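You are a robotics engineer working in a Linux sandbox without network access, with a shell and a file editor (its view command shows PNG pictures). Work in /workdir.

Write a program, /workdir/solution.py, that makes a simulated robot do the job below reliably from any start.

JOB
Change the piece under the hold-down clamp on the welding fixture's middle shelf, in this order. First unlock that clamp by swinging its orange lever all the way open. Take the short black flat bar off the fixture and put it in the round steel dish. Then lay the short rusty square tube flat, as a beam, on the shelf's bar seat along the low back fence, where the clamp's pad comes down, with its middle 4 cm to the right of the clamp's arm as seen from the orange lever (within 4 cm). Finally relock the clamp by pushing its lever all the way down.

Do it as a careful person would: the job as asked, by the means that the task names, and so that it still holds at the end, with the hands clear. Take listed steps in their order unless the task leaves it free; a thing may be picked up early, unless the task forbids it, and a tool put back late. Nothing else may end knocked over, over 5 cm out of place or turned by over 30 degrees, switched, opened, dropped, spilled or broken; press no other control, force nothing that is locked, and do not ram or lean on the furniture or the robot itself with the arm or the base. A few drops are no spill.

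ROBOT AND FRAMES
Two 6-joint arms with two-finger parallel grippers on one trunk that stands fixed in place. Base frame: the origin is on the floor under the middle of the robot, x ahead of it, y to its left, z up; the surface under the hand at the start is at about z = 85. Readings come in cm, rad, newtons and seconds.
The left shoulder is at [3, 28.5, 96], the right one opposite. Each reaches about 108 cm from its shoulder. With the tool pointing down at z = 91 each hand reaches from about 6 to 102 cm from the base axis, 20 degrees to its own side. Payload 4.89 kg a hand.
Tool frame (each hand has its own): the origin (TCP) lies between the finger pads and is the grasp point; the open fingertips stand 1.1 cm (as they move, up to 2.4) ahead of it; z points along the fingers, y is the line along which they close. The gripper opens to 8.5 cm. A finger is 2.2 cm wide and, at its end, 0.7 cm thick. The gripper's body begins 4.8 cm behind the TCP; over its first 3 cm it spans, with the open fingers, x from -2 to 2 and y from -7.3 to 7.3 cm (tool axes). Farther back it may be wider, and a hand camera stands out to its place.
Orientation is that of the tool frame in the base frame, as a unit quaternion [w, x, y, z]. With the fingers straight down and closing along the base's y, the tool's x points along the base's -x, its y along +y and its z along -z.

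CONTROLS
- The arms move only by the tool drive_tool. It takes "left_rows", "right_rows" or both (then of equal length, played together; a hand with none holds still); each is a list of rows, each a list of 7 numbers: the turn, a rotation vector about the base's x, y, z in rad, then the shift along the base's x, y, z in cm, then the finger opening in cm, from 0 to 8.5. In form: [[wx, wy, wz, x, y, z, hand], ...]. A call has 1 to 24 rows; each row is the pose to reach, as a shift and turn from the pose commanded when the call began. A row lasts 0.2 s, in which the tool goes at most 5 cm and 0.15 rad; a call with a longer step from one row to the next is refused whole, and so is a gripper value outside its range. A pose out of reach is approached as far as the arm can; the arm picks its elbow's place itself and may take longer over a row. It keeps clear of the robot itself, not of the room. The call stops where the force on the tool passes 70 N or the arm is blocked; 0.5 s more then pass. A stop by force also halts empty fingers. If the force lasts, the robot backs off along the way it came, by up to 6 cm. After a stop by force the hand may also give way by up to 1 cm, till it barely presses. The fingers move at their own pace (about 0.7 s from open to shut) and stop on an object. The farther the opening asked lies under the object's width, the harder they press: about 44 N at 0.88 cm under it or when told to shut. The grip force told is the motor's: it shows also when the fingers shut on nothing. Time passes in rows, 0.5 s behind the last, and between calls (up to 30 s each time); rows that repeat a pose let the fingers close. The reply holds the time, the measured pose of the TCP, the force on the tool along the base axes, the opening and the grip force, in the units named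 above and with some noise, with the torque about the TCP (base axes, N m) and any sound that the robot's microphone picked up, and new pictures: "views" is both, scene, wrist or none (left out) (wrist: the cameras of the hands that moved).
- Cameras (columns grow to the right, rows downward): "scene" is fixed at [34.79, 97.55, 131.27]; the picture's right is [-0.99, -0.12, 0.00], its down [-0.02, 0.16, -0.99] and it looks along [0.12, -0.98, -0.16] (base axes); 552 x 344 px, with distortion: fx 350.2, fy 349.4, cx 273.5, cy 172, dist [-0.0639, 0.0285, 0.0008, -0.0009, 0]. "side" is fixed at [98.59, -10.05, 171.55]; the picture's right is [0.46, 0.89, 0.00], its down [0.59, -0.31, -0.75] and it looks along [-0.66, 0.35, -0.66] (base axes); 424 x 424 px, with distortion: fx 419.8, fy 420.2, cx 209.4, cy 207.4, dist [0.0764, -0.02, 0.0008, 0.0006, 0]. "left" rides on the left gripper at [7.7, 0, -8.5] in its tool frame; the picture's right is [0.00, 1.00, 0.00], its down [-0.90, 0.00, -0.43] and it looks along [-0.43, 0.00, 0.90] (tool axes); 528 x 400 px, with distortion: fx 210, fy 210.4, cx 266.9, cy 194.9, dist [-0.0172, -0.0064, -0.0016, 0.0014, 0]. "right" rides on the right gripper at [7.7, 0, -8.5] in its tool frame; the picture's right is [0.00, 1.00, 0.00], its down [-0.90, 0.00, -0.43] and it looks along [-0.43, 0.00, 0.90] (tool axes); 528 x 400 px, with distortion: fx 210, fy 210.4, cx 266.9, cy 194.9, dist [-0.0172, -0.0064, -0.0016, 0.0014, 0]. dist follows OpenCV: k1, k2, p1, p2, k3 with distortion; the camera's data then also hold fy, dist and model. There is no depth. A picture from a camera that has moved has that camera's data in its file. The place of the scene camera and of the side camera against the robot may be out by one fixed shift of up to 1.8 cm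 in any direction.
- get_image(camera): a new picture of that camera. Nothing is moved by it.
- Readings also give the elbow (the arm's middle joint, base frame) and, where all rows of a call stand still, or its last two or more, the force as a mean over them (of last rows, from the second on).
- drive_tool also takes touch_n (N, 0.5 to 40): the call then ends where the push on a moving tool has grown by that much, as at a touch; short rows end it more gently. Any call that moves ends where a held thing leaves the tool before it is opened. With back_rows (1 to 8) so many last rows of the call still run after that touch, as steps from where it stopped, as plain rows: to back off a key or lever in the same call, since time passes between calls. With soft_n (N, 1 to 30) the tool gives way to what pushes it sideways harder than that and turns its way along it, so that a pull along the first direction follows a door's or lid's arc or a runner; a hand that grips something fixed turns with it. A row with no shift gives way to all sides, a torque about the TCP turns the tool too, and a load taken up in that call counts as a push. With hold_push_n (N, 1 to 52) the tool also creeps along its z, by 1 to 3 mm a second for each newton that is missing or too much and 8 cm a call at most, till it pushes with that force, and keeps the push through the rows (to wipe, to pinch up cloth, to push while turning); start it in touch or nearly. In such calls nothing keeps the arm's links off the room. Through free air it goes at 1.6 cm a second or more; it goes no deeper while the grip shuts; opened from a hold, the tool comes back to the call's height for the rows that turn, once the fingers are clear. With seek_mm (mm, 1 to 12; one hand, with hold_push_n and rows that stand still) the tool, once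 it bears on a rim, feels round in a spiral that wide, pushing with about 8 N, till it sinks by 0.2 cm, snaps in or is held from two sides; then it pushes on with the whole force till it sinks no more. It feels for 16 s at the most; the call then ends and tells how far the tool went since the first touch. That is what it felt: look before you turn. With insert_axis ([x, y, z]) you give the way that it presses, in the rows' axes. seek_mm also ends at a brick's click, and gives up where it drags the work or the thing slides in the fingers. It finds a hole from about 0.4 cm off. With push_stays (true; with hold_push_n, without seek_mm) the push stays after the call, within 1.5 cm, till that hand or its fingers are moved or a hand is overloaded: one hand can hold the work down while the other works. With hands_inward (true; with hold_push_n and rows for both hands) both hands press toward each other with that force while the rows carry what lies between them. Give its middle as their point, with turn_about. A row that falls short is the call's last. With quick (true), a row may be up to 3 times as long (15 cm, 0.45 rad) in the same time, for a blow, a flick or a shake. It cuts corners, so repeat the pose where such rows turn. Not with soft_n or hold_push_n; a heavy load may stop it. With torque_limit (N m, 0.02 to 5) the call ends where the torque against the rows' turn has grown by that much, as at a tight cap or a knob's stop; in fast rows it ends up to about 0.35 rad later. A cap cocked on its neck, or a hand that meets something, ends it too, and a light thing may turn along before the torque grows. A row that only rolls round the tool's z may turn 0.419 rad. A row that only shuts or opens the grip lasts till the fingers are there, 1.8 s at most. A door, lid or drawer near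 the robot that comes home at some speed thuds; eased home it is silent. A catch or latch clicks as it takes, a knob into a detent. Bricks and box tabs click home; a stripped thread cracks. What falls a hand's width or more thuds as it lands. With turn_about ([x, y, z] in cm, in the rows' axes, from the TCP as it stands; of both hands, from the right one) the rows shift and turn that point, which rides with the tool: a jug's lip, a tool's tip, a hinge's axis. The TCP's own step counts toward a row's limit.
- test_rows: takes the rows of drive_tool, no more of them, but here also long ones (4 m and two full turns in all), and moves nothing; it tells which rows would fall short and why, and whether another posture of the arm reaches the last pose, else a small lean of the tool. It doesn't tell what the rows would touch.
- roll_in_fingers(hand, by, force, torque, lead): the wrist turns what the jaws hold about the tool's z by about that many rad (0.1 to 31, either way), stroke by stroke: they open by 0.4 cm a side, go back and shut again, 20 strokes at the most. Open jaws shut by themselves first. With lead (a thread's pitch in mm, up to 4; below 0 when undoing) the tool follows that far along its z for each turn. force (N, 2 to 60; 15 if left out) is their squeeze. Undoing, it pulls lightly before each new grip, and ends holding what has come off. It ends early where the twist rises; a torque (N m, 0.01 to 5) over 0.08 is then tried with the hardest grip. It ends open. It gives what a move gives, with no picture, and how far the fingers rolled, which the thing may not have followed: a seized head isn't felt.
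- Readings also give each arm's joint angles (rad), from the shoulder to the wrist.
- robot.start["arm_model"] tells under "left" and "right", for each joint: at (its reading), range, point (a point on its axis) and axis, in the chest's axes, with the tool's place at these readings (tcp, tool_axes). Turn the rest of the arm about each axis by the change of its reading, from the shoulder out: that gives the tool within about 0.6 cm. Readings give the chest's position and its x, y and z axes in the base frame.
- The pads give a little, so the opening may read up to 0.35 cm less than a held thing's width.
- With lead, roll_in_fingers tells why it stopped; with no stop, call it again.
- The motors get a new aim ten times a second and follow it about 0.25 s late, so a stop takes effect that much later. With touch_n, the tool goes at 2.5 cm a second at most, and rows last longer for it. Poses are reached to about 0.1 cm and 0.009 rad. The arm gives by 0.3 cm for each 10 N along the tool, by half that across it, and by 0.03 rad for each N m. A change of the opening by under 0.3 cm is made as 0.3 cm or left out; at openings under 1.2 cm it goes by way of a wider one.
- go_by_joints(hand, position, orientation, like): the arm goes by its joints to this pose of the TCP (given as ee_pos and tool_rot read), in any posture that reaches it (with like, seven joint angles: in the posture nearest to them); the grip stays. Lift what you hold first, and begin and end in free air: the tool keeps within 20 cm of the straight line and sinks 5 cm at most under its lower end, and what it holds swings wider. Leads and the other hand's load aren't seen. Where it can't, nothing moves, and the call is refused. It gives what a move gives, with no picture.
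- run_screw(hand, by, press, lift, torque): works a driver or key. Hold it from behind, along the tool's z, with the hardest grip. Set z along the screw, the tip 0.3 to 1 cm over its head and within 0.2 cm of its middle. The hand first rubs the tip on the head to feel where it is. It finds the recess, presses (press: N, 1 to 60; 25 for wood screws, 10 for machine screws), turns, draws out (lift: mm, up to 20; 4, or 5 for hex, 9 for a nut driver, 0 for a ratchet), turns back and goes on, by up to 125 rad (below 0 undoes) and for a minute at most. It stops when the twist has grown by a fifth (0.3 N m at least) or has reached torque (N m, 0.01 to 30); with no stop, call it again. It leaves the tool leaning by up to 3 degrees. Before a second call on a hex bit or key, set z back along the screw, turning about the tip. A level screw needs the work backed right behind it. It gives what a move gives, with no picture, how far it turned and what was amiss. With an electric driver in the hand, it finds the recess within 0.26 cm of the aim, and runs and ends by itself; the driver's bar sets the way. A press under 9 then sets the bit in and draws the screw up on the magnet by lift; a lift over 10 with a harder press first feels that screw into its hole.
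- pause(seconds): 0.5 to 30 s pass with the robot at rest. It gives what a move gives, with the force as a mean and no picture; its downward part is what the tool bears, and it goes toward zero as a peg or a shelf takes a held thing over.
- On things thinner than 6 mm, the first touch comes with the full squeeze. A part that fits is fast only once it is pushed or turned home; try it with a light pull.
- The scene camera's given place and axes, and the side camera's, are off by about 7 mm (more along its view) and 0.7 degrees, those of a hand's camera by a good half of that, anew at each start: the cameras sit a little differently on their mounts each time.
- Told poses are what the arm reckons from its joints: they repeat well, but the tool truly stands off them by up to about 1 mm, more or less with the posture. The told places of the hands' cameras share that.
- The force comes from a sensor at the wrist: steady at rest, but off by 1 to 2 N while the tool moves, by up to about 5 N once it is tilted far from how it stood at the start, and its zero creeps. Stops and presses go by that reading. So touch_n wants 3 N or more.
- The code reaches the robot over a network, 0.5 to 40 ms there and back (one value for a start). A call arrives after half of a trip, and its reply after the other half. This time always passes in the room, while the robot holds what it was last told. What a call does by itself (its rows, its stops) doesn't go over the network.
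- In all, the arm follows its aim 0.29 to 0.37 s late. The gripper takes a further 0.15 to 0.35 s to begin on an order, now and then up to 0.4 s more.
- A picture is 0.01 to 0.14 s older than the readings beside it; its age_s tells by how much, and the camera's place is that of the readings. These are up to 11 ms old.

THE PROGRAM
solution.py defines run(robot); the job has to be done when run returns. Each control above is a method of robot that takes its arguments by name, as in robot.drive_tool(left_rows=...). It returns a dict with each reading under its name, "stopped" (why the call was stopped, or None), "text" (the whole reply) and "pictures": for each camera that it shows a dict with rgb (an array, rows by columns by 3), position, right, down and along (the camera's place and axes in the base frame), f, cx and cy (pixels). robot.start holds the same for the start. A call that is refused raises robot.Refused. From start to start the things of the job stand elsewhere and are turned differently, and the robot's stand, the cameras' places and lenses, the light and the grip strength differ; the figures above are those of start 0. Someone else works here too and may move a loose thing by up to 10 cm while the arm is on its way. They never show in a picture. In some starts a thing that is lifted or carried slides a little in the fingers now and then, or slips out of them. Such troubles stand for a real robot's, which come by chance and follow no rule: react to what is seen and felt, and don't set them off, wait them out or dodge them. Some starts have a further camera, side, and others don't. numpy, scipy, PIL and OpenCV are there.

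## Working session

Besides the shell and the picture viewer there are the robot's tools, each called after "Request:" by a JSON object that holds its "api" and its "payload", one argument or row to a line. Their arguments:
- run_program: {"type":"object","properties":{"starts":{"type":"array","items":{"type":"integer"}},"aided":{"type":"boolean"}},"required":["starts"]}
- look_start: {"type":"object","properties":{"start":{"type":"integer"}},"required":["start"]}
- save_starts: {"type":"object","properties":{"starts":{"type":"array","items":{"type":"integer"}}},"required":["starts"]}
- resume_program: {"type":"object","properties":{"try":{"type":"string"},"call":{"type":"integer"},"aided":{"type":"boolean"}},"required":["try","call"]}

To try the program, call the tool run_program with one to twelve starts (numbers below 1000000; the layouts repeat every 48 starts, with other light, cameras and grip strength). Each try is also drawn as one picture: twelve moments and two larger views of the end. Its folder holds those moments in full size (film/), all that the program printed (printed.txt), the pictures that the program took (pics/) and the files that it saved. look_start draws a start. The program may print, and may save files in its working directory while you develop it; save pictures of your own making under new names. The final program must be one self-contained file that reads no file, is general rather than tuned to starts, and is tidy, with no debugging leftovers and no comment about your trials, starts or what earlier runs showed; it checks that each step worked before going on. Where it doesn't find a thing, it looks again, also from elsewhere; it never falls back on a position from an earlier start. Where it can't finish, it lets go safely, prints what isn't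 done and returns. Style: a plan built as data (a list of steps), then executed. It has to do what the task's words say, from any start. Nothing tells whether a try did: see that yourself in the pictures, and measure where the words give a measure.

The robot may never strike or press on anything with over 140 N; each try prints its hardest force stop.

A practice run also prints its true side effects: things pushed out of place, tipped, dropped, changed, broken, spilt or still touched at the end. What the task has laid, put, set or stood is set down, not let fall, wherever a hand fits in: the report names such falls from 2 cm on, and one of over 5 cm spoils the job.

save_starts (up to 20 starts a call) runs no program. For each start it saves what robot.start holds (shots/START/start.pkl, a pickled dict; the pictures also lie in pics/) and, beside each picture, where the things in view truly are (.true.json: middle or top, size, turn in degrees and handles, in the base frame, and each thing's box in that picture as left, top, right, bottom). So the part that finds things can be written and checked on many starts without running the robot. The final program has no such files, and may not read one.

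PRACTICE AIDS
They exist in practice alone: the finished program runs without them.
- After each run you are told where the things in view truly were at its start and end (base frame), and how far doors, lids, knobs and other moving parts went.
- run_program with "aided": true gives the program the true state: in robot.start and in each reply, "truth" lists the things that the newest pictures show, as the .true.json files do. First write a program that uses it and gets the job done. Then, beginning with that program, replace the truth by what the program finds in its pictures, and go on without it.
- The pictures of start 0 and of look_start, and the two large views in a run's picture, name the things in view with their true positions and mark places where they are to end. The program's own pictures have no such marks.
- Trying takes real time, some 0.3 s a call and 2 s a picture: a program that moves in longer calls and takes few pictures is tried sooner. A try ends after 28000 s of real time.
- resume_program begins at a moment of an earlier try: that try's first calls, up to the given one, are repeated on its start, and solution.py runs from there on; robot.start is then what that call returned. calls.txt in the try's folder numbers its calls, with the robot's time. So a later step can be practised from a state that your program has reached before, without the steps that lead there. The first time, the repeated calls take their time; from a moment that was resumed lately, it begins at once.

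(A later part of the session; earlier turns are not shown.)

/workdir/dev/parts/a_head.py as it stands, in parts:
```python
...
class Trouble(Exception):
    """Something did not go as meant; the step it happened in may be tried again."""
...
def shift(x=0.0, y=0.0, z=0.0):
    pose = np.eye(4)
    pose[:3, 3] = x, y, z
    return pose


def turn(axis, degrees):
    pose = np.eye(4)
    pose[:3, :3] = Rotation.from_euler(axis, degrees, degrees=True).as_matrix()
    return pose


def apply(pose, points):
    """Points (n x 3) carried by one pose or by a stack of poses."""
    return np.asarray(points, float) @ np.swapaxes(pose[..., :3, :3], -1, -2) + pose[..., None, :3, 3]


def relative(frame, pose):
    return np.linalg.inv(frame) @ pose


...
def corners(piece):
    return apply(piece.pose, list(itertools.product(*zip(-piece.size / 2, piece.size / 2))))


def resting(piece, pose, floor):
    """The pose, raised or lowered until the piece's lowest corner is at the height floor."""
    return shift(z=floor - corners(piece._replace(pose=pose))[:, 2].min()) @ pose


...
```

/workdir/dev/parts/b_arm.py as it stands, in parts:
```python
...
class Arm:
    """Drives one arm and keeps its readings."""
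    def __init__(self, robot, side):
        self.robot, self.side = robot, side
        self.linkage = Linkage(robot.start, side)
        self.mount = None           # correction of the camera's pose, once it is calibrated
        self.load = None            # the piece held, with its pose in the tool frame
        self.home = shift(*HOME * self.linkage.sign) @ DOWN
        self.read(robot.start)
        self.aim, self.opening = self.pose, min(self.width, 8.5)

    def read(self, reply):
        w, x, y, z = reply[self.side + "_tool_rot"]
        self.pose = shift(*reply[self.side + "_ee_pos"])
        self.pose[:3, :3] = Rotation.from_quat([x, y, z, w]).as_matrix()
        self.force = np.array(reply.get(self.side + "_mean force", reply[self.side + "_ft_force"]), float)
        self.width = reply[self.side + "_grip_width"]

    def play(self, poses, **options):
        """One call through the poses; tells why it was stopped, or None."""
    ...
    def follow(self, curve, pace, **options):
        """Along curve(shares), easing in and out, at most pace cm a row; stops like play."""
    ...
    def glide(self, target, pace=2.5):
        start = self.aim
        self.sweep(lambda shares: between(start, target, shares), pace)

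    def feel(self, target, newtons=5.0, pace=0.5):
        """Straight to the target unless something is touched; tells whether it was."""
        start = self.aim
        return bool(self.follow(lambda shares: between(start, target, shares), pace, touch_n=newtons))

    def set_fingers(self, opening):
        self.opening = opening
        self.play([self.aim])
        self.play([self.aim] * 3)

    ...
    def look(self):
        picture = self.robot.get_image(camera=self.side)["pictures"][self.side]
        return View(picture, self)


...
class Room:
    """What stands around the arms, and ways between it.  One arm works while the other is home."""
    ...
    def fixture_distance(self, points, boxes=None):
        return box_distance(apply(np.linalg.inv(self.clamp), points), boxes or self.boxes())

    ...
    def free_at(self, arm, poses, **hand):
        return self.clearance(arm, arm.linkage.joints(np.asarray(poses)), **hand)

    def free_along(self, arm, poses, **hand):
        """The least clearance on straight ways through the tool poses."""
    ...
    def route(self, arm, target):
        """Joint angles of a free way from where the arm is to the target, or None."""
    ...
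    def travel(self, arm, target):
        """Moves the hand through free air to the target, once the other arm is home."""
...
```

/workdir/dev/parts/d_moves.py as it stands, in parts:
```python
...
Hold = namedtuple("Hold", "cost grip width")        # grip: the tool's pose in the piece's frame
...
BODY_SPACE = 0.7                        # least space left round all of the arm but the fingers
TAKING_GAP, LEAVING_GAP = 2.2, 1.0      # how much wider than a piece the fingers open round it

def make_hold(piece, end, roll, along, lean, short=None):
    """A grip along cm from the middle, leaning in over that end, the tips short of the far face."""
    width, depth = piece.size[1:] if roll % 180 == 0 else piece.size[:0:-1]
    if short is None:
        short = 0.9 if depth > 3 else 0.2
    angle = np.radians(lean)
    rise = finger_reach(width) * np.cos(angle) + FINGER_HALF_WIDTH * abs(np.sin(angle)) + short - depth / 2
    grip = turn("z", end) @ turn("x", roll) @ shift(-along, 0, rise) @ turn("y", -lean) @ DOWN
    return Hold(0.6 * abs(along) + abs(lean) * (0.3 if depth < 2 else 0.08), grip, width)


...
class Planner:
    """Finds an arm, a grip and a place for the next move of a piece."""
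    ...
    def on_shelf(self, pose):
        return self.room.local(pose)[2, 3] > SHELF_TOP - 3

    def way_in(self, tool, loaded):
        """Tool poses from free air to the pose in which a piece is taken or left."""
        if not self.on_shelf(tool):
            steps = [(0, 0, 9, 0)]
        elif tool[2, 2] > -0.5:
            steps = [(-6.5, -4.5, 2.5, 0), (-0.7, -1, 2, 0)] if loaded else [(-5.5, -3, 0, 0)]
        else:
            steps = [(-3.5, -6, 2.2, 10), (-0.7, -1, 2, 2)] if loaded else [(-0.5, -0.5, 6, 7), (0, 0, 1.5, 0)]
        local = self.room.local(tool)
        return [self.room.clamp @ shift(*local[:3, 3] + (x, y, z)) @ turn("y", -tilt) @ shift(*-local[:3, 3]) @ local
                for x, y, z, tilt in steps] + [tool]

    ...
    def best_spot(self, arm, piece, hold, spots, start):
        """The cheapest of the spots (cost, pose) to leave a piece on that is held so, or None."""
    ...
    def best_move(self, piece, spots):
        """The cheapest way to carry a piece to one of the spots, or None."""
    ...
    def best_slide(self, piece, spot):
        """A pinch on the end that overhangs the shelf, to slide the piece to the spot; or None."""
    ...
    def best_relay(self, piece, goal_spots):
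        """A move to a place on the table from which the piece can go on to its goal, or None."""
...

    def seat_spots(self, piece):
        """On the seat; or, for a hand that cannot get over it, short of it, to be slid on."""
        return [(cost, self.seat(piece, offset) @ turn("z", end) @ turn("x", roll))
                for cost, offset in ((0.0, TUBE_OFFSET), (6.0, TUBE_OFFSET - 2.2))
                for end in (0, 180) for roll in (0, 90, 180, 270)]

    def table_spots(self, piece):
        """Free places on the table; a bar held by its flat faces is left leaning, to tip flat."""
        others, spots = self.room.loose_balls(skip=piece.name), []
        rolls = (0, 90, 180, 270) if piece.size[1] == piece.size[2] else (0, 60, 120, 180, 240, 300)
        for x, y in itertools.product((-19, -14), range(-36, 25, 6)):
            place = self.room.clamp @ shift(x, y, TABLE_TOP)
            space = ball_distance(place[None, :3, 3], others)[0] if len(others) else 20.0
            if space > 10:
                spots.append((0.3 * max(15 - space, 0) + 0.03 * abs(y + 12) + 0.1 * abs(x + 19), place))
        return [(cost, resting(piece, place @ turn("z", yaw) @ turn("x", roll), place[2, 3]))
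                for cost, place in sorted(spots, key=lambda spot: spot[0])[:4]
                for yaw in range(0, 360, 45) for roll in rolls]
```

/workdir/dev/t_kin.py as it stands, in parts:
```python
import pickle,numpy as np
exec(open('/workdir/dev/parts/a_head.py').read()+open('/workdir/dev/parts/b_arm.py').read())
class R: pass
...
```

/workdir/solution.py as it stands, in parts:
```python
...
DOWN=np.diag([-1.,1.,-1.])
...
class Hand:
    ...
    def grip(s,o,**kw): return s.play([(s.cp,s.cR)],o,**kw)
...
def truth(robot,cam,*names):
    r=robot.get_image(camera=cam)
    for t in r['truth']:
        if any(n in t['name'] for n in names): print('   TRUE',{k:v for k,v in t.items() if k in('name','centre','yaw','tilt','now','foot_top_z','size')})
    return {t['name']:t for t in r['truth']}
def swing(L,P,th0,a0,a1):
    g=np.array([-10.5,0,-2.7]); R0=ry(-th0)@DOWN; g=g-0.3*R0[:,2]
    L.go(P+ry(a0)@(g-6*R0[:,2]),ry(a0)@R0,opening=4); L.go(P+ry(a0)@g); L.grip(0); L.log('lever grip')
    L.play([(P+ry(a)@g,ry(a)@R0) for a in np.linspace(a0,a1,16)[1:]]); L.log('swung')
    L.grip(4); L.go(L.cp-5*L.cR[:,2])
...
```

```bash
cd /workdir; python - <<'E'
p='dev/parts/d_moves.py'; s=open(p).read()
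old=s[s.index("    def seat_spots"):s.index("    def table_spots")]
new='''    def seat_spots(self, piece):
        """On the seat; or, for a hand that cannot get over it, short of it, to be slid on."""
        places = [(0.0, self.seat(piece))]
        short = self.seat(piece, TUBE_OFFSET - 2.2)
        if (gap(piece.pose, short)[0] > 1.5
                and self.best_slide(piece._replace(pose=short), self.seat(piece, SLID_OFFSET))):
            places.append((6.0, short))
        return [(cost, place @ turn("z", end) @ turn("x", roll))
                for cost, place in places for end in (0, 180) for roll in (0, 90, 180, 270)]

'''
s=s.replace(old,new)
s=s.replace("\n\n\ndef make_hold","\nSLID_OFFSET = TUBE_OFFSET - 0.15\n\n\ndef make_hold")
open(p,'w').write(s)
E
cat > dev/parts/c_view.py <<'E'


# ------------------------------------------------------------------ pictures

class View:
    """One picture, with its camera's pose and, for a hand's camera, the hand that took it."""

    def __init__(self, picture, arm=None):
        self.rgb = np.asarray(picture["rgb"])
        self.told = shift(*picture["position"])
        axes = np.array([picture["right"], picture["down"], picture["along"]], float).T
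        self.told[:3, :3] = Rotation.from_matrix(axes).as_matrix()
        self.focus = np.array([picture["f"], picture.get("fy", picture["f"])], float)
        self.centre = np.array([picture["cx"], picture["cy"]], float)
        self.dist = np.array(picture.get("dist", np.zeros(5)), float)
        self.arm = arm
        if arm is not None:
            self.tool, self.opening, self.load = arm.pose, arm.width, arm.load

    @property
    def pose(self):
        return self.told if self.arm is None else self.told @ self.arm.mount
E
cat > dev/parts/e_eyes.py <<'E'


# ------------------------------------------------------------------ looking

CAMERA = np.array([7.7, 0.0, -8.5])             # the hand's camera in the tool frame
SIGHT = np.array([-0.26, 0.0, 0.966])           # its line of sight that passes clear of the fingers


class Eyes:
    """Takes the cameras to where they can see, and keeps the room up to date."""

    def __init__(self, robot, room):
        self.robot, self.room = robot, room
        self.left, self.right = room.arms

    def view(self, spot, distance, tilt=0, roll=0, lean=0, extent=3.0):
        """A picture of a spot in the clamp's frame, from as near to the wished-for side as can be."""
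        room = self.room
        point = apply(room.clamp, [spot])[0]
        choices = np.array(list(itertools.product(
            (-15, 0, 15, 30, 45, 60), range(-135, 181, 45), (-40, -20, 0, 20, 40), (1.0, 1.25))))
        poses = np.tile(np.eye(4), (len(choices), 1, 1))
        poses[:, :3, :3] = (room.clamp[:3, :3] @ Rotation.from_euler(
            "YXZ", choices[:, [0, 2, 1]] * [-1, 1, 1], degrees=True).as_matrix() @ DOWN[:3, :3])
        cameras = point - distance * choices[:, 3:] * (poses[:, :3, :3] @ SIGHT)
        poses[:, :3, 3] = cameras - poses[:, :3, :3] @ CAMERA
        costs = np.abs(choices - [tilt, roll, lean, 1.0]) @ [1.0, 0.4, 1.0, 80.0]
        shares = np.linspace(0.3, 1, 15)[:, None]
        sight = room.fixture_distance(point + shares * (cameras[:, None] - point))
        costs += 40 * np.maximum(extent * (1 - shares[:, 0]) + 0.5 - sight, 0).max(axis=1)
        ranked = []
        for arm, extra in ((self.left, 0), (self.right, 40)):
            free = room.free_at(arm, poses, opening=8.5, load=arm.load)
            ranked += [(costs[index] + extra, index, arm) for index in np.flatnonzero(free > room.MARGIN)]
        for _, index, arm in sorted(ranked, key=lambda entry: entry[0])[:8]:
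            if room.route(arm, poses[index]) is not None:
                if arm.load is None:
                    arm.opening = 8.5
                room.travel(arm, poses[index])
                return arm.look()
        raise Trouble("no camera can be taken to where it should look")

    def find_fixture(self):
        """Places the clamp roughly, calibrates the hands' cameras on the table, then measures the clamp."""
        room = self.room
        views = [arm.look() for arm in room.arms]
        fixed = [View(self.robot.get_image(camera=name)["pictures"][name])
                 for name in self.robot.start["pictures"] if name not in ("left", "right")]
        room.clamp = spot_clamp(views + fixed)
        for tilt, y in ((25, 20), (25, 0), (10, 35), (45, 15)):
            if room.clamp is None:
                room.travel(self.left, shift(34, y, 142) @ turn("y", -tilt) @ DOWN)
                views.append(self.left.look())
                room.clamp = spot_clamp(views + fixed)
        if room.clamp is None:
            raise Trouble("the middle clamp's orange lever is nowhere to be seen")
        table = self.table_views()
        calibrate(views + table)
        shelf = [self.view((4, -2, SHELF_TOP), 27, tilt=30, roll=roll) for roll in (0, 90)]
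        room.clamp = fit_clamp(shelf, room.clamp)
        if room.clamp is None:
            raise Trouble("the shelf could not be measured")
        room.lever = fit_lever(shelf, room.clamp)
        room.dish = find_dish(table, room)
        self.note(TUBE, find_piece(table, TUBE, room))
        self.note(BAR, find_piece(shelf, BAR, room))

    def table_views(self):
        return [self.view((-17, y, TABLE_TOP), 42, tilt=tilt, roll=roll)
                for y, tilt, roll in ((2, 15, -45), (-14, 0, 0), (-32, 15, 45))]

    def note(self, piece, seen):
        if seen is None:
            self.room.pieces.pop(piece.name, None)
        else:
            self.room.pieces[piece.name] = seen
        return seen

    def close_view(self, pose, roll=0):
        spot = self.room.local(pose)[:3, 3]
        if spot[2] > SHELF_TOP - 3:
            return self.view(spot + (0, -1, 0), 24, tilt=15, roll=90 - roll)
        return self.view(spot, 27, roll=roll, extent=6.0)

    def locate(self, piece):
        """Looks at a piece where it was last seen, and searches for it if it is not there."""
        room = self.room
        known = room.pieces.get(piece.name)
        if known is not None:
            seen = find_piece([self.close_view(known.pose)], piece, room, known)
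            if seen is not None and gap(seen.pose, known.pose)[0] < 5:
                return self.note(piece, seen)
        self.note(piece, None)
        for search in (self.table_views, lambda: [self.view((6, -4, SHELF_TOP), 27, tilt=15, roll=90)],
                       lambda: [self.view((8, y, TABLE_TOP), 36, tilt=45) for y in (-14, 12)]):
            seen = find_piece(search(), piece, room)
            if seen is not None:
                self.note(piece, seen)
                views = [self.close_view(seen.pose, roll) for roll in (0, 45)]
                if self.note(piece, find_piece(views, piece, room, seen)):
                    return room.pieces[piece.name]
        raise Trouble(f"the {piece.name} is nowhere to be seen")

    def locate_dish(self):
        room = self.room
        if room.dish is not None:
            room.dish = find_dish([self.close_view(room.dish)], room)
        if room.dish is None:
            room.dish = find_dish(self.table_views(), room)
        if room.dish is None:
            raise Trouble("the dish is nowhere to be seen")

    def lever_angle(self):
        room = self.room
        for roll, lean in ((90, 20), (45, 0), (-45, -20)):
            room.lever = fit_lever([self.view((-5, 0, 1), 26, tilt=30, roll=roll, lean=lean)], room.clamp)
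            if room.lever is not None:
                return room.lever
        raise Trouble("the lever's angle could not be seen")
E
cat > dev/parts/f_job.py <<'E'


# ------------------------------------------------------------------ the job

class Cell:
    """The robot at the fixture, and what it can do there."""

    def __init__(self, robot):
        self.room = Room([Arm(robot, "left"), Arm(robot, "right")])
        self.eyes, self.planner = Eyes(robot, self.room), Planner(self.room)

    # ---- the lever

    def lever_grip(self, angle, tilt):
        return (self.room.clamp @ turn("y", angle) @ shift(-10.5, 0, HANDLE_MIDDLE[2])
                @ turn("y", -tilt) @ DOWN @ shift(z=-0.3))

    def choose_lever_grip(self):
        """The arm, and the hand's tilt against the lever, that leave most room all through the swing."""
        options = []
        for (extra, arm), tilt in itertools.product(enumerate(self.room.arms), range(48, 91, 6)):
            ends = [self.lever_grip(angle, tilt) @ shift(z=-7) for angle in (LEVER_SHUT, LEVER_OPEN)]
            arc = [self.lever_grip(angle, tilt) for angle in np.linspace(LEVER_SHUT - 5, LEVER_OPEN + 5, 9)]
            free = self.room.free_along(arm, ends[:1] + arc + ends[1:], opening=4.0, boxes=FIXTURE_BOXES)
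            if free > BODY_SPACE:
                options.append((10 * extra + 0.05 * abs(tilt - 60) - min(free, 2.0), tilt, arm))
        if not options:
            raise Trouble("the lever is out of reach")
        _, tilt, arm = min(options, key=lambda option: option[0])
        return arm, tilt

    def swing_lever(self, goal):
        """Grips the orange handle and takes it round its pivot until it bears on its stop."""
        room = self.room
        start = self.eyes.lever_angle() if room.lever is None else room.lever
        arm, tilt = self.choose_lever_grip()
        onward = 1 if goal == LEVER_OPEN else -1

        def arc(first, last):
            return lambda shares: np.array([self.lever_grip(first + share * (last - first), tilt)
                                            for share in shares])

        arm.opening = 4.0
        room.travel(arm, self.lever_grip(start, tilt) @ shift(z=-7))
        room.lever = None
        try:
            if arm.feel(self.lever_grip(start, tilt)):
                raise Trouble("the hand touched something on its way to the lever")
            arm.set_fingers(0.0)
            if abs(arm.width - HANDLE_SIZE[1]) > 0.5:
                raise Trouble("the fingers did not close on the lever")
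            near = goal - 4 * onward
            if (near - start) * onward > 0 and arm.follow(arc(start, near), 0.5, touch_n=40.0):
                raise Trouble("the lever is too stiff to go on")
            arm.follow(arc(near, goal + 6 * onward), 0.1, touch_n=12.0)
        finally:
            arm.set_fingers(4.0)
            arm.feel(arm.aim @ shift(z=-7), 15.0)

    def lever_is(self, goal):
        return self.eyes.lever_angle() == goal

    # ---- the pieces

    def take(self, piece, move):
        """Closes the fingers on a piece; returns the piece as last seen."""
        room, arm, hold = self.room, move.arm, move.hold
        way = self.planner.way_in(piece.pose @ hold.grip, loaded=False)
        arm.opening = hold.width + TAKING_GAP
        room.travel(arm, way[0])
        if way[0][2, 2] < -0.5:
            seen = self.eyes.note(piece, find_piece([arm.look()], piece, room, piece))
            if seen is None or gap(seen.pose, piece.pose)[0] > 1.0 or gap(seen.pose, piece.pose)[1] > 8:
                raise Trouble(f"the {piece.name} is not where it was")
            piece, way = seen, self.planner.way_in(seen.pose @ hold.grip, loaded=False)
            arm.glide(way[0])
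        try:
            if any(arm.feel(pose) for pose in way[1:]):
                raise Trouble(f"the hand touched something on its way to the {piece.name}")
            arm.set_fingers(0.0)
            if not hold.width - 0.45 < arm.width < hold.width + 0.3:
                raise Trouble(f"the fingers did not close squarely on the {piece.name}")
        except Trouble:
            self.let_go(arm, hold.width + TAKING_GAP, way[-1])
            raise
        return piece

    def let_go(self, arm, opening, tool):
        """Opens the fingers and draws the empty hand out from its place at a piece."""
        arm.load = None
        arm.set_fingers(opening)
        for pose in self.planner.way_in(tool, loaded=False)[-2::-1]:
            arm.feel(pose, 15.0)

    def slide(self, piece, move):
        """Slides a piece along the shelf by its overhanging end."""
        self.take(piece, move)
        try:
            move.arm.feel(move.spot @ move.hold.grip, 25.0, 0.3)
            self.eyes.note(piece, piece._replace(pose=move.arm.pose @ np.linalg.inv(move.hold.grip)))
        finally:
            self.let_go(move.arm, move.hold.width + TAKING_GAP, move.arm.aim)

    def lift(self, piece, move):
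        arm = move.arm
        piece = self.take(piece, move)
        self.eyes.note(piece, None)
        arm.load = piece._replace(pose=np.linalg.inv(move.hold.grip))
        self.draw_out(arm, piece.pose @ move.hold.grip)

    def draw_out(self, arm, tool):
        for pose in self.planner.way_in(tool, loaded=True)[-2::-1]:
            if arm.feel(pose, 25.0):
                raise Trouble(f"the {arm.load.name} caught on something or slipped")

    def set_down(self, move):
        """Carries the piece in the hand to its spot and lowers it until it is borne."""
        room, planner, arm, spot = self.room, self.planner, move.arm, move.spot
        name = arm.load.name
        room.travel(arm, planner.way_in(spot @ np.linalg.inv(arm.load.pose), loaded=True)[0])
        view = arm.look()
        arm.load = fit_held(view, arm.load)
        if not planner.on_shelf(spot):
            before, room.dish = room.dish, find_dish([view], room) if self.in_dish(spot) else room.dish
            if room.dish is None or gap(before, room.dish)[0] > 1.0:
                raise Trouble("the dish is not where it was")
            spot = room.dish @ relative(before, spot)
        tool = spot @ np.linalg.inv(arm.load.pose)
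        way = planner.way_in(tool, loaded=True)
        arm.glide(way[0])
        aside = room.clamp[:3, 0] * (-0.6 if planner.on_shelf(spot) else 0.0)
        try:
            if any(arm.feel(pose) for pose in way[1:-1] + [shift(*aside + (0, 0, 0.9)) @ tool]):
                raise Trouble(f"the {name} touched something on its way down")
            if not arm.feel(shift(*aside - (0, 0, 0.8)) @ tool, 5.0, 0.12):
                raise Trouble(f"nothing bears the {name} where it should lie")
            if planner.on_shelf(spot):
                arm.glide(shift(z=0.15) @ arm.aim)
                arm.feel(shift(*-1.7 * aside) @ arm.aim, 5.0, 0.1)
                arm.glide(shift(*0.15 * aside - (0, 0, 0.1)) @ arm.aim)
        except Trouble:
            if self.still_holds(arm):
                self.draw_out(arm, tool)
            raise
        self.eyes.note(arm.load, arm.load._replace(pose=arm.pose @ arm.load.pose))
        self.let_go(arm, move.hold.width + LEAVING_GAP, arm.aim)

    def still_holds(self, arm):
        if arm.load is not None:
            arm.play([arm.aim] * 3)
            if arm.width < self.planner.hold_of(arm.load).width - 0.6:
                print(f"The {arm.load.name} slipped out of the {arm.side} hand.")
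                arm.load = None
        return arm.load is not None

    def bring(self, piece, spots_for, slid_to):
        """Makes the next move that takes a piece toward its goal."""
        planner = self.planner
        for arm in self.room.arms:
            if self.still_holds(arm):
                held, hold = arm.load._replace(pose=arm.pose @ arm.load.pose), planner.hold_of(arm.load)
                move = (planner.best_spot(arm, held, hold, spots_for(held), arm.pose)
                        or planner.best_spot(arm, held, hold, planner.table_spots(held), arm.pose))
                if move is None:
                    raise Trouble(f"there is no place to set the {held.name} down")
                return self.set_down(move)
        piece = self.room.pieces.get(piece.name) or self.eyes.locate(piece)
        spots = spots_for(piece)
        move = planner.best_move(piece, spots)
        if move is None and planner.on_shelf(piece.pose):
            spot = slid_to(piece)
            slide = spot is not None and planner.best_slide(piece, spot)
            if slide:
                return self.slide(piece, slide)
        move = move or planner.best_relay(piece, spots)
        if move is None:
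            raise Trouble(f"no hand can take the {piece.name} where it lies")
        self.lift(piece, move)
        return self.set_down(move)

    def holding(self):
        return any([self.still_holds(arm) for arm in self.room.arms])

    # ---- the bar

    def in_dish(self, pose):
        offset = pose[:3, 3] - self.room.dish[:3, 3]
        return np.hypot(*offset[:2]) < 2.5 and offset[2] < DISH_HEIGHT - 1

    def bring_bar(self):
        if self.room.dish is None:
            self.eyes.locate_dish()

        def drawn_out(bar):
            local = self.room.local(bar.pose)
            wanted = SHELF_RIGHT + 1.7 - local[1, 3]
            return self.room.clamp @ shift(y=wanted) @ local if wanted < -0.5 else None

        self.bring(BAR, self.planner.dish_spots, drawn_out)

    def bar_in_dish(self):
        if self.holding():
            return False
        bar = self.eyes.locate(BAR)
        return self.room.dish is not None and self.in_dish(bar.pose)

    # ---- the tube

    def bring_tube(self):
        def seated(tube):
            seat = self.planner.seat(tube, SLID_OFFSET)
            return min((seat @ turn("z", end) @ turn("x", roll) for end in (0, 180) for roll in (0, 90, 180, 270)),
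                       key=lambda pose: gap(pose, tube.pose)[1])

        self.bring(TUBE, self.planner.seat_spots, seated)

    def tube_seated(self):
        if self.holding():
            return False
        error = relative(self.planner.seat(TUBE), self.eyes.locate(TUBE).pose)
        along, across, up = np.abs(error[:3, 3])
        return along < 0.9 and across < 0.6 and up < 0.6 and abs(error[0, 0]) > np.cos(np.radians(5))

    # ---- the end

    def withdraw(self):
        for arm in self.room.arms:
            self.room.travel(arm, arm.home)

    def withdrawn(self):
        return all(gap(arm.pose, arm.home)[0] < 2 for arm in self.room.arms)

    def give_up(self):
        """Sets down whatever is held and takes the hands away, as far as that can be done."""
        for arm in self.room.arms:
            for _ in range(3):
                try:
                    if self.still_holds(arm):
                        self.bring(arm.load, self.planner.table_spots, None)
                    self.room.travel(arm, arm.home)
                    break
                except Trouble as trouble:
                    print(f"While withdrawing: {trouble}.")


Step = namedtuple("Step", "what act done tries")

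PLAN = [
    Step("find the fixture", lambda cell: cell.eyes.find_fixture(), lambda cell: cell.room.clamp is not None, 3),
    Step("unlock the middle clamp", lambda cell: cell.swing_lever(LEVER_OPEN),
         lambda cell: cell.lever_is(LEVER_OPEN), 4),
    Step("put the flat bar in the dish", Cell.bring_bar, Cell.bar_in_dish, 14),
    Step("lay the tube on the bar seat", Cell.bring_tube, Cell.tube_seated, 14),
    Step("relock the middle clamp", lambda cell: cell.swing_lever(LEVER_SHUT),
         lambda cell: cell.lever_is(LEVER_SHUT), 4),
    Step("take the hands away", Cell.withdraw, Cell.withdrawn, 2),
]


def carry_out(cell, step):
    for _ in range(step.tries):
        try:
            step.act(cell)
            if step.done(cell):
                return True
        except Trouble as trouble:
            print(f"Trying to {step.what}: {trouble}.")
    return False


def run(robot):
    cell = Cell(robot)
    for index, step in enumerate(PLAN):
        if not carry_out(cell, step):
            cell.give_up()
            print("Not done: " + "; ".join(left.what for left in PLAN[index:]) + ".")
            return
        print(f"Done: {step.what}.")
E
python - <<'E'
p='/workdir/dev/parts/d_moves.py'; s=open(p).read()
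s=s.replace('''    def way_in(self''','''    @staticmethod
    def hold_of(load):
        """The grip in which a piece is held."""
        return Hold(0.0, np.linalg.inv(load.pose), np.abs(load.pose[1, :3]) @ load.size)

    def way_in(self''')
open(p,'w').write(s)
p='/workdir/dev/parts/b_arm.py'; s=open(p).read()
s=s.replace("self.mount = None           # correction of the camera's pose, once it is calibrated","self.mount = np.eye(4)      # correction of the camera's pose, found by calibration")
open(p,'w').write(s)
E
cat > dev/parts/z_log.py <<'E'


# ================= DEV LOGGING
import pickle as _pk, time as _tm
np.set_printoptions(precision=2, suppress=True, linewidth=200)
_T = {}; _VIEWS = []; _ROOM = []; _N = [0]
_NAMES = {"flat bar": "flat bar", "square tube": "rusty tube end"}
class _Spy:
    def __init__(s, robot): s._r = robot; s.last = {}
    def __getattr__(s, k):
        v = getattr(s._r, k)
        if k not in ("drive_tool", "get_image", "pause"): return v
        def f(**kw):
            r = v(**kw); _N[0] += 1; s.reply = r
            if k == "get_image":
                s.last = {t["name"]: t for t in r.get("truth", [])}; _T.update(s.last)
            else:
                side = "left" if "left_rows" in kw else "right"; s.clock = r["clock"]
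                snd = [l for l in r["text"].splitlines() if "sound" in l.lower() or "heard" in l.lower()]
                if r["stopped"] or snd: print(f"      [{_N[0]}] stop:", r["stopped"], snd, "F", r[side + "_ft_force"])
            return r
        return f
def _loc(p): return _ROOM[0].local(p)[:3, 3] if _ROOM[0].clamp is not None else p[:3, 3]
def _wrap(cls, name, after):
    old = getattr(cls, name)
    def new(self, *a, **k):
        r = old(self, *a, **k); after(self, r, *a, **k); return r
    setattr(cls, name, new)
def _st(a): return f"[{_N[0]}] {a.side} at {_loc(a.pose)} err {a.pose[:3,3]-a.aim[:3,3]} F {a.force} w {a.width}"
_wrap(Arm, "feel", lambda a, r, *x, **k: print("    feel", r, _st(a)))
_wrap(Arm, "set_fingers", lambda a, r, o: print("    fingers", round(o, 2), _st(a), "ff", a.robot.reply[a.side + "_finger_force"]))
_wrap(Room, "travel", lambda s, r, a, t: print("    travel", _st(a), "z", a.pose[:3, 2], "clk", a.robot.clock))
def _look(a, v):
    v.truth = dict(a.robot.last); v.call = _N[0]
    _VIEWS.append(dict(call=_N[0], side=a.side, pic={k: x for k, x in a.robot.reply["pictures"][a.side].items()}, tool=v.tool, opening=v.opening,
                       load=None if v.load is None else tuple(v.load), truth=v.truth, known=dict(_T), lever=_ROOM[0].lever))
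    _pk.dump(_VIEWS[-1], open(f"view_{_N[0]:03d}.pkl", "wb"))
    print(f"    look [{_N[0]}]")
_wrap(Arm, "look", _look)
def _mv(s, r, piece, *a, **k):
    if r: print("   PLAN", piece.name, r.arm.side, "grip", r.hold.grip[:3, 3], "z", r.hold.grip[:3, 2], "spot", _loc(r.spot))
_wrap(Planner, "best_relay", _mv)
for _n in ("lift", "slide"):
    def _mk(n, old):
        def new(self, piece, move):
            print("   ", n.upper(), piece.name, _loc(piece.pose), move.arm.side, "grip", move.hold.grip[:3, 3], "z", move.hold.grip[:3, 2], "spot", _loc(move.spot))
            return old(self, piece, move)
        return new
    setattr(Cell, _n, _mk(_n, getattr(Cell, _n)))
_wrap(Cell, "__init__", lambda s, r, robot: _ROOM.append(s.room))
_run = run
def run(robot):
    spy = _Spy(robot); t = _tm.process_time()
    _run(spy)
    print("clock", spy.clock, "calls", _N[0], "cpu", round(_tm.process_time() - t, 1))
E
cat > dev/parts/z_oracle.py <<'E'


# ================= DEV ORACLE
def _seen(views, name):
    for v in views[::-1]:
        if name in getattr(v, "truth", {}): return v.truth[name]
def spot_clamp(views): return shift(*_T["middle clamp lever"]["pivot"]) if "middle clamp lever" in _T else None
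def calibrate(views): pass
def fit_clamp(views, rough): return rough
def fit_lever(views, clamp):
    t = _seen(views, "middle clamp lever"); print("    lever", t and t["now"])
    if t is None: return None
    return LEVER_OPEN if t["now"] > 56 else LEVER_SHUT if t["now"] < 2 else t["now"]
def find_dish(views, room):
    t = _seen(views, "steel parts dish")
    return t and shift(*t["centre"][:2], TABLE_Z)
def find_piece(views, piece, room, guess=None):
    t = _seen(views, _NAMES[piece.name]); print("    true", piece.name, t and (_loc(shift(*t["centre"])), t["yaw"], t["tilt"]))
    if t is None: return None
    pose = shift(*t["centre"]) @ turn("z", t["yaw"])
    if piece.name == BAR.name and t["tilt"] > 70: pose = pose @ turn("x", 90)
    if guess is not None:
        pose = min((pose @ turn("z", e) @ turn("x", r) for e in (0, 180) for r in ((0, 180) if piece.name == BAR.name else (0, 90, 180, 270))), key=lambda p: gap(p, guess.pose)[1])
    low = corners(piece._replace(pose=pose))[:, 2].min()
    for z in (85.0, 112.3):
        if abs(low - z) < 0.08: pose = resting(piece, pose, z)
    return piece._replace(pose=pose)
def fit_held(view, load):
    t = _seen([view], _NAMES[load.name])
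    if t is None: print("    held: not seen"); return load
    c = relative(view.tool, shift(*t["centre"]))[:3, 3]
    print("    held", c, "nominal", load.pose[:3, 3], "yaw", t["yaw"], "tilt", t["tilt"], t["foot_top_z"])
    pose = load.pose.copy(); pose[[0, 2], 3] = c[[0, 2]]
    return load._replace(pose=pose)
E
cat > dev/build.py <<'E'
import sys
mode=sys.argv[1]
P=['a_head','b_arm','c_view']+(['c_vision'] if mode!='oracle' else [])+['d_moves','e_eyes','f_job']
if mode!='final': P+=['z_log']
if mode=='oracle': P+=['z_oracle']
if mode=='check': P+=['z_check']
P+=sys.argv[2:]
s=''.join(open(f'/workdir/dev/parts/{p}.py').read() for p in P)
compile(s,'solution.py','exec'); open('/workdir/solution.py','w').write(s); print(len(s.splitlines()),'lines')
E
python dev/build.py oracle
```

```text
1122 lines
```

Request:
{"api": "run_program", "payload": {
  "starts": [0,3],
  "aided": true
}}

```text
start 0: the program ran to its end; ended at 399 s after 186 calls; force stops 0; side effects: flat bar is still touched; picture: runs/008_start0/film.png
truly, at the start (base frame, cm): middle clamp lever middle [47.8, 18.8, 116.8], turned to -0.0 degrees (shut 0.0, open 58.0); flat bar middle [64.0, 15.0, 112.9], turned -90.0 degrees; steel parts dish middle [38.0, -7.2, 87.1], turned -80.0 degrees; rusty tube end middle [36.3, 14.8, 86.3], turned -91.0 degrees; crossbar seat top [65.4, 20.1, 112.3], turned -90.0 degrees; right clamp bar middle [61.3, -11.0, 138.7], turned to 0.0 degrees (shut -1.0, open 82.0); right push clamp lever middle [64.7, -18.6, 133.5], turned to 0.0 degrees (shut 0.0, open 98.0); middle clamp bar middle [61.4, 18.8, 118.2], turned to -0.0 degrees (shut -1.0, open 82.0); left clamp bar middle [61.3, 51.2, 138.1], turned to 0.0 degrees (shut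 -1.0, open 82.0); foot plate middle [65.9, -7.6, 104.8], turned -90.0 degrees; left push clamp lever middle [62.1, 53.6, 133.6], turned to 98.0 degrees (shut 0.0, open 98.0)
truly, at the end (base frame, cm): middle clamp lever middle [49.1, 18.8, 123.9], turned to 57.9 degrees (shut 0.0, open 58.0); flat bar middle [35.9, 36.8, 94.6], turned -45.0 degrees; steel parts dish middle [38.0, -6.8, 87.1], turned -78.0 degrees; rusty tube end middle [36.3, 14.8, 86.3], turned -91.0 degrees; crossbar seat top [65.4, 20.1, 112.3], turned -90.0 degrees; knurled table bolt middle [57.5, 42.5, 86.2], turned -90.0 degrees; foot plate middle [65.4, 46.8, 104.8], turned -90.0 degrees; welding fixture middle [63.7, 19.8, 115.6], turned -90.0 degrees; knurled table bolt middle [67.5, 37.5, 86.2], turned -90.0 degrees; middle clamp bar middle [57.1, 18.8, 122.4], turned to 79.6 degrees (shut -1.0, open 82.0); knurled table bolt middle [57.5, 2.5, 86.2], turned -90.0 degrees; knurled table bolt middle [67.5, 7.5, 86.2], turned -90.0 degrees; foot plate middle [32.4, -45.0, 91.3], turned -90.0 degrees; foot plate middle [33.3, -45.2, 90.7], turned -90.0 degrees; foot plate middle [33.0, -45.2, 90.1], turned -90.0 degrees
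truly, parts that move: middle clamp lever turns from 0 (shut) to 58 (open) degrees: -0 at the start, -0 to 58 on the way, 57.9 at the end; right clamp bar turns from -1 (shut) to 82 (open) degrees: 0 at the start, 0 to 0 on the way, -0 at the end; right push clamp lever turns from 0 (shut) to 98 (open) degrees: 0 at the start, 0 to 0 on the way, 0 at the end; middle clamp bar turns from -1 (shut) to 82 (open) degrees: -0 at the start, -0 to 79.8 on the way, 79.6 at the end; left clamp bar turns from -1 (shut) to 82 (open) degrees: 0 at the start, 0 to 0 on the way, -0 at the end; left push clamp lever turns from 0 (shut) to 98 (open) degrees: 98 at the start, 98 to 98 on the way, 98 at the end; left push clamp plunger slides from -1 (shut) to 14 (open) mm: 12.1 at the start, 12.1 to 12.1 on the way, 12.1 at the end; torch trigger slides from 0 (shut) to 5 (open) mm: -0 at the start, -0 to -0 on the way, -0 at the end
-21.89] err [-0.04 -0.08 -0.01] F [ 0.1  0.8 -3.6] w 3.2
Trying to put the flat bar in the dish: the flat bar touched something on its way down.
    travel [158] left at [-16.63  15.56 -22.07] err [-0.07 -0.    0.01] F [ 0.3  0.2 -3.6] w 3.2 z [ 0.01  0.   -1.  ] clk 346.0
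    look [159]
    held [-3.41 -0.02  2.92] nominal [-3.45 -0.    2.42] yaw -45.0 tilt 14 [92.1, 96.1]
      [162] stop: stopped in row 12 (left hand): the force on the tool changed by as much as was asked; the commanded pose now lies on the row's line, as far along as the tool got [] F [0.1, 0.2, -3.2]
    feel True [162] left at [-16.6   15.56 -29.21] err [0. 0. 0.] F [ 0.1  0.2 -3.2] w 3.2
    feel False [165] left at [-16.64  15.54 -21.59] err [-0.05 -0.05 -0.01] F [ 0.2  0.  -3.4] w 3.2
While withdrawing: the flat bar touched something on its way down.
    travel [168] left at [-16.64  15.55 -21.59] err [-0.05 -0.04 -0.01] F [ 0.21  0.19 -3.36] w 3.2 z [ 0. -0. -1.] clk 364.5
    look [169]
    held [-3.41 -0.05  2.89] nominal [-3.41 -0.    2.92] yaw -45.0 tilt 13 [92.6, 96.6]
      [172] stop: stopped in row 12 (left hand): the force on the tool changed by as much as was asked; the commanded pose now lies on the row's line, as far along as the tool got [] F [-0.4, 0.0, -3.1]
    feel True [172] left at [-16.59  15.58 -29.19] err [0. 0. 0.] F [-0.4  0.  -3.1] w 3.2
    feel False [175] left at [-16.61  15.55 -21.62] err [-0.02 -0.04 -0.01] F [-0.1  0.1 -4.2] w 3.2
While withdrawing: the flat bar touched something on its way down.
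    travel [178] left at [-16.6   15.55 -21.62] err [-0.01 -0.04 -0.01] F [-0.26  0.23 -4.1 ] w 3.2 z [ 0.   -0.01 -1.  ] clk 383.0
    look [179]
    held [-3.37  0.01  3.06] nominal [-3.41 -0.    2.89] yaw -45.0 tilt 13 [92.5, 96.4]
      [182] stop: stopped in row 13 (left hand): the force on the tool changed by as much as was asked; the commanded pose now lies on the row's line, as far along as the tool got [] F [-0.3, 0.6, -3.1]
    feel True [182] left at [-16.6   15.6  -29.14] err [0. 0. 0.] F [-0.3  0.6 -3.1] w 3.2
    feel False [185] left at [-16.66  15.61 -21.45] err [-0.05 -0.   -0.01] F [-0.1  0.2 -4.5] w 3.2
While withdrawing: the flat bar touched something on its way down.
    travel [186] right at [-30.91 -64.8   14.89] err [-0.01  0.   -0.01] F [ 0.52 -0.02 -0.45] w 8.52 z [ 0.  0. -1.] clk 399.1
Not done: put the flat bar in the dish; lay the tube on the bar seat; relock the middle clamp; take the hands away.
clock 399.1 calls 186 cpu 4.6

start 3: the program ran to its end; ended at 239 s after 81 calls; force stops 0; side effects: none; picture: runs/008_start3/film.png
truly, at the start (base frame, cm): middle clamp lever middle [77.8, 13.8, 116.8], turned to -0.0 degrees (shut 0.0, open 58.0); flat bar middle [94.0, 10.0, 112.9], turned -90.0 degrees; steel parts dish middle [65.4, -9.2, 87.1], turned 141.0 degrees; rusty tube end middle [70.4, 14.7, 86.3], turned 80.0 degrees; crossbar seat top [95.4, 15.1, 112.3], turned -90.0 degrees
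truly, at the end (base frame, cm): middle clamp lever middle [79.2, 13.8, 123.9], turned to 58.0 degrees (shut 0.0, open 58.0); flat bar middle [94.0, 10.0, 112.9], turned -90.0 degrees; steel parts dish middle [65.4, -9.2, 87.1], turned 141.0 degrees; rusty tube end middle [70.4, 14.7, 86.3], turned 80.0 degrees; crossbar seat top [95.4, 15.1, 112.3], turned -90.0 degrees
truly, parts that move: middle clamp lever turns from 0 (shut) to 58 (open) degrees: -0 at the start, -0 to 58 on the way, 58 at the end; middle clamp bar turns from -1 (shut) to 82 (open) degrees: -0 at the start, -0 to 79.8 on the way, 79.8 at the end; right clamp bar turns from -1 (shut) to 82 (open) degrees: 0 at the start, 0 to 0 on the way, -0 at the end; right push clamp plunger slides from -1 (shut) to 14 (open) mm: 0 at the start, 0 to 0 on the way, -0 at the end; right push clamp lever turns from 0 (shut) to 98 (open) degrees: 0 at the start, 0 to 0 on the way, 0 at the end; right clamp lever turns from 0 (shut) to 58 (open) degrees: -0 at the start, -0 to -0 on the way, 0 at the end; left clamp bar turns from -1 (shut) to 82 (open) degrees: 0 at the start, 0 to 0 on the way, -0 at the end; left push clamp lever turns from 0 (shut) to 98 (open) degrees: 98 at the start, 98 to 98 on the way, 98 at the end
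w 4.04 z [ 0.34 -0.   -0.94] clk 96.2
    feel False [37] left at [-7.94  0.04  7.78] err [0.02 0.04 0.02] F [0.8 0.7 0.2] w 4.04
    fingers 0.0 [39] left at [-7.95 -0.01  7.78] err [ 0.01 -0.01  0.02] F [ 0.63  0.66 -0.1 ] w 1.16 ff 28.7
    fingers 4.0 [45] left at [-7.59 -0.01  7.99] err [-0.49 -0.01 -0.55] F [0.49 0.48 0.17] w 4.0 ff 0.2
    feel False [46] left at [-7.93  0.08 11.47] err [ 0.87  0.08 -3.87] F [1.2 0.5 0. ] w 4.0
Trying to unlock the middle clamp: the left arm was held up: it fell short of its aim.
    travel [49] left at [-13.08  -4.77  14.81] err [-0.11  0.03  0.01] F [-0.1 -0.5  1.1] w 8.52 z [ 0.47  0.34 -0.81] clk 138.3
    look [50]
    lever 58.0
    travel [51] left at [-10.36   0.07  14.36] err [-0.01  0.07  0.03] F [ 0.7  0.9 -0.2] w 4.0 z [ 0.34  0.   -0.94] clk 143.1
    feel False [52] left at [-8.02  0.04  7.79] err [-0.06  0.04  0.03] F [1.1 0.6 0.3] w 4.0
    fingers 0.0 [54] left at [-8.03 -0.01  7.79] err [-0.07 -0.01  0.03] F [ 1.12 -0.97  0.65] w 1.16 ff 29.0
    fingers 4.0 [60] left at [-7.62 -0.01  8.01] err [-0.52 -0.01 -0.53] F [ 0.17  0.5  -0.39] w 4.0 ff 0.0
    feel False [61] left at [-7.96  0.09 11.42] err [ 0.84  0.09 -3.92] F [ 0.7 -0.2  0.3] w 4.0
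Trying to unlock the middle clamp: the left arm was held up: it fell short of its aim.
    travel [64] left at [-13.06  -4.73  14.81] err [-0.09  0.07  0.01] F [0.7 0.  1.3] w 8.48 z [ 0.47  0.34 -0.82] clk 185.4
    look [65]
    lever 58.0
    travel [66] left at [-10.41   0.07  14.32] err [-0.06  0.07 -0.01] F [0.8 0.7 0. ] w 4.04 z [ 0.34  0.   -0.94] clk 190.1
    feel False [67] left at [-7.97  0.02  7.75] err [-0.01  0.02 -0.01] F [0.7 0.2 0.6] w 4.04
    fingers 0.0 [69] left at [-7.99 -0.02  7.75] err [-0.03 -0.02 -0.01] F [ 1.38 -2.61  0.01] w 1.16 ff 29.0
    fingers 4.0 [75] left at [-7.61 -0.01  7.96] err [-0.51 -0.01 -0.58] F [1.3  0.23 0.29] w 4.0 ff 0.0
    feel False [76] left at [-7.95  0.05 11.36] err [ 0.85  0.05 -3.98] F [ 1.4 -0.1  0.3] w 4.0
Trying to unlock the middle clamp: the left arm was held up: it fell short of its aim.
    travel [80] left at [-60.88  32.2   14.94] err [0.02 0.   0.04] F [ 0.8 -0.7  0.4] w 8.52 z [ 0.  0. -1.] clk 238.3
    travel [81] right at [-60.83 -59.77  14.89] err [ 0.07  0.03 -0.01] F [ 0.11 -0.35  0.27] w 8.52 z [ 0.  0. -1.] clk 239.4
Not done: unlock the middle clamp; put the flat bar in the dish; lay the tube on the bar seat; relock the middle clamp; take the hands away.
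clock 239.4 calls 81 cpu 3.3
```

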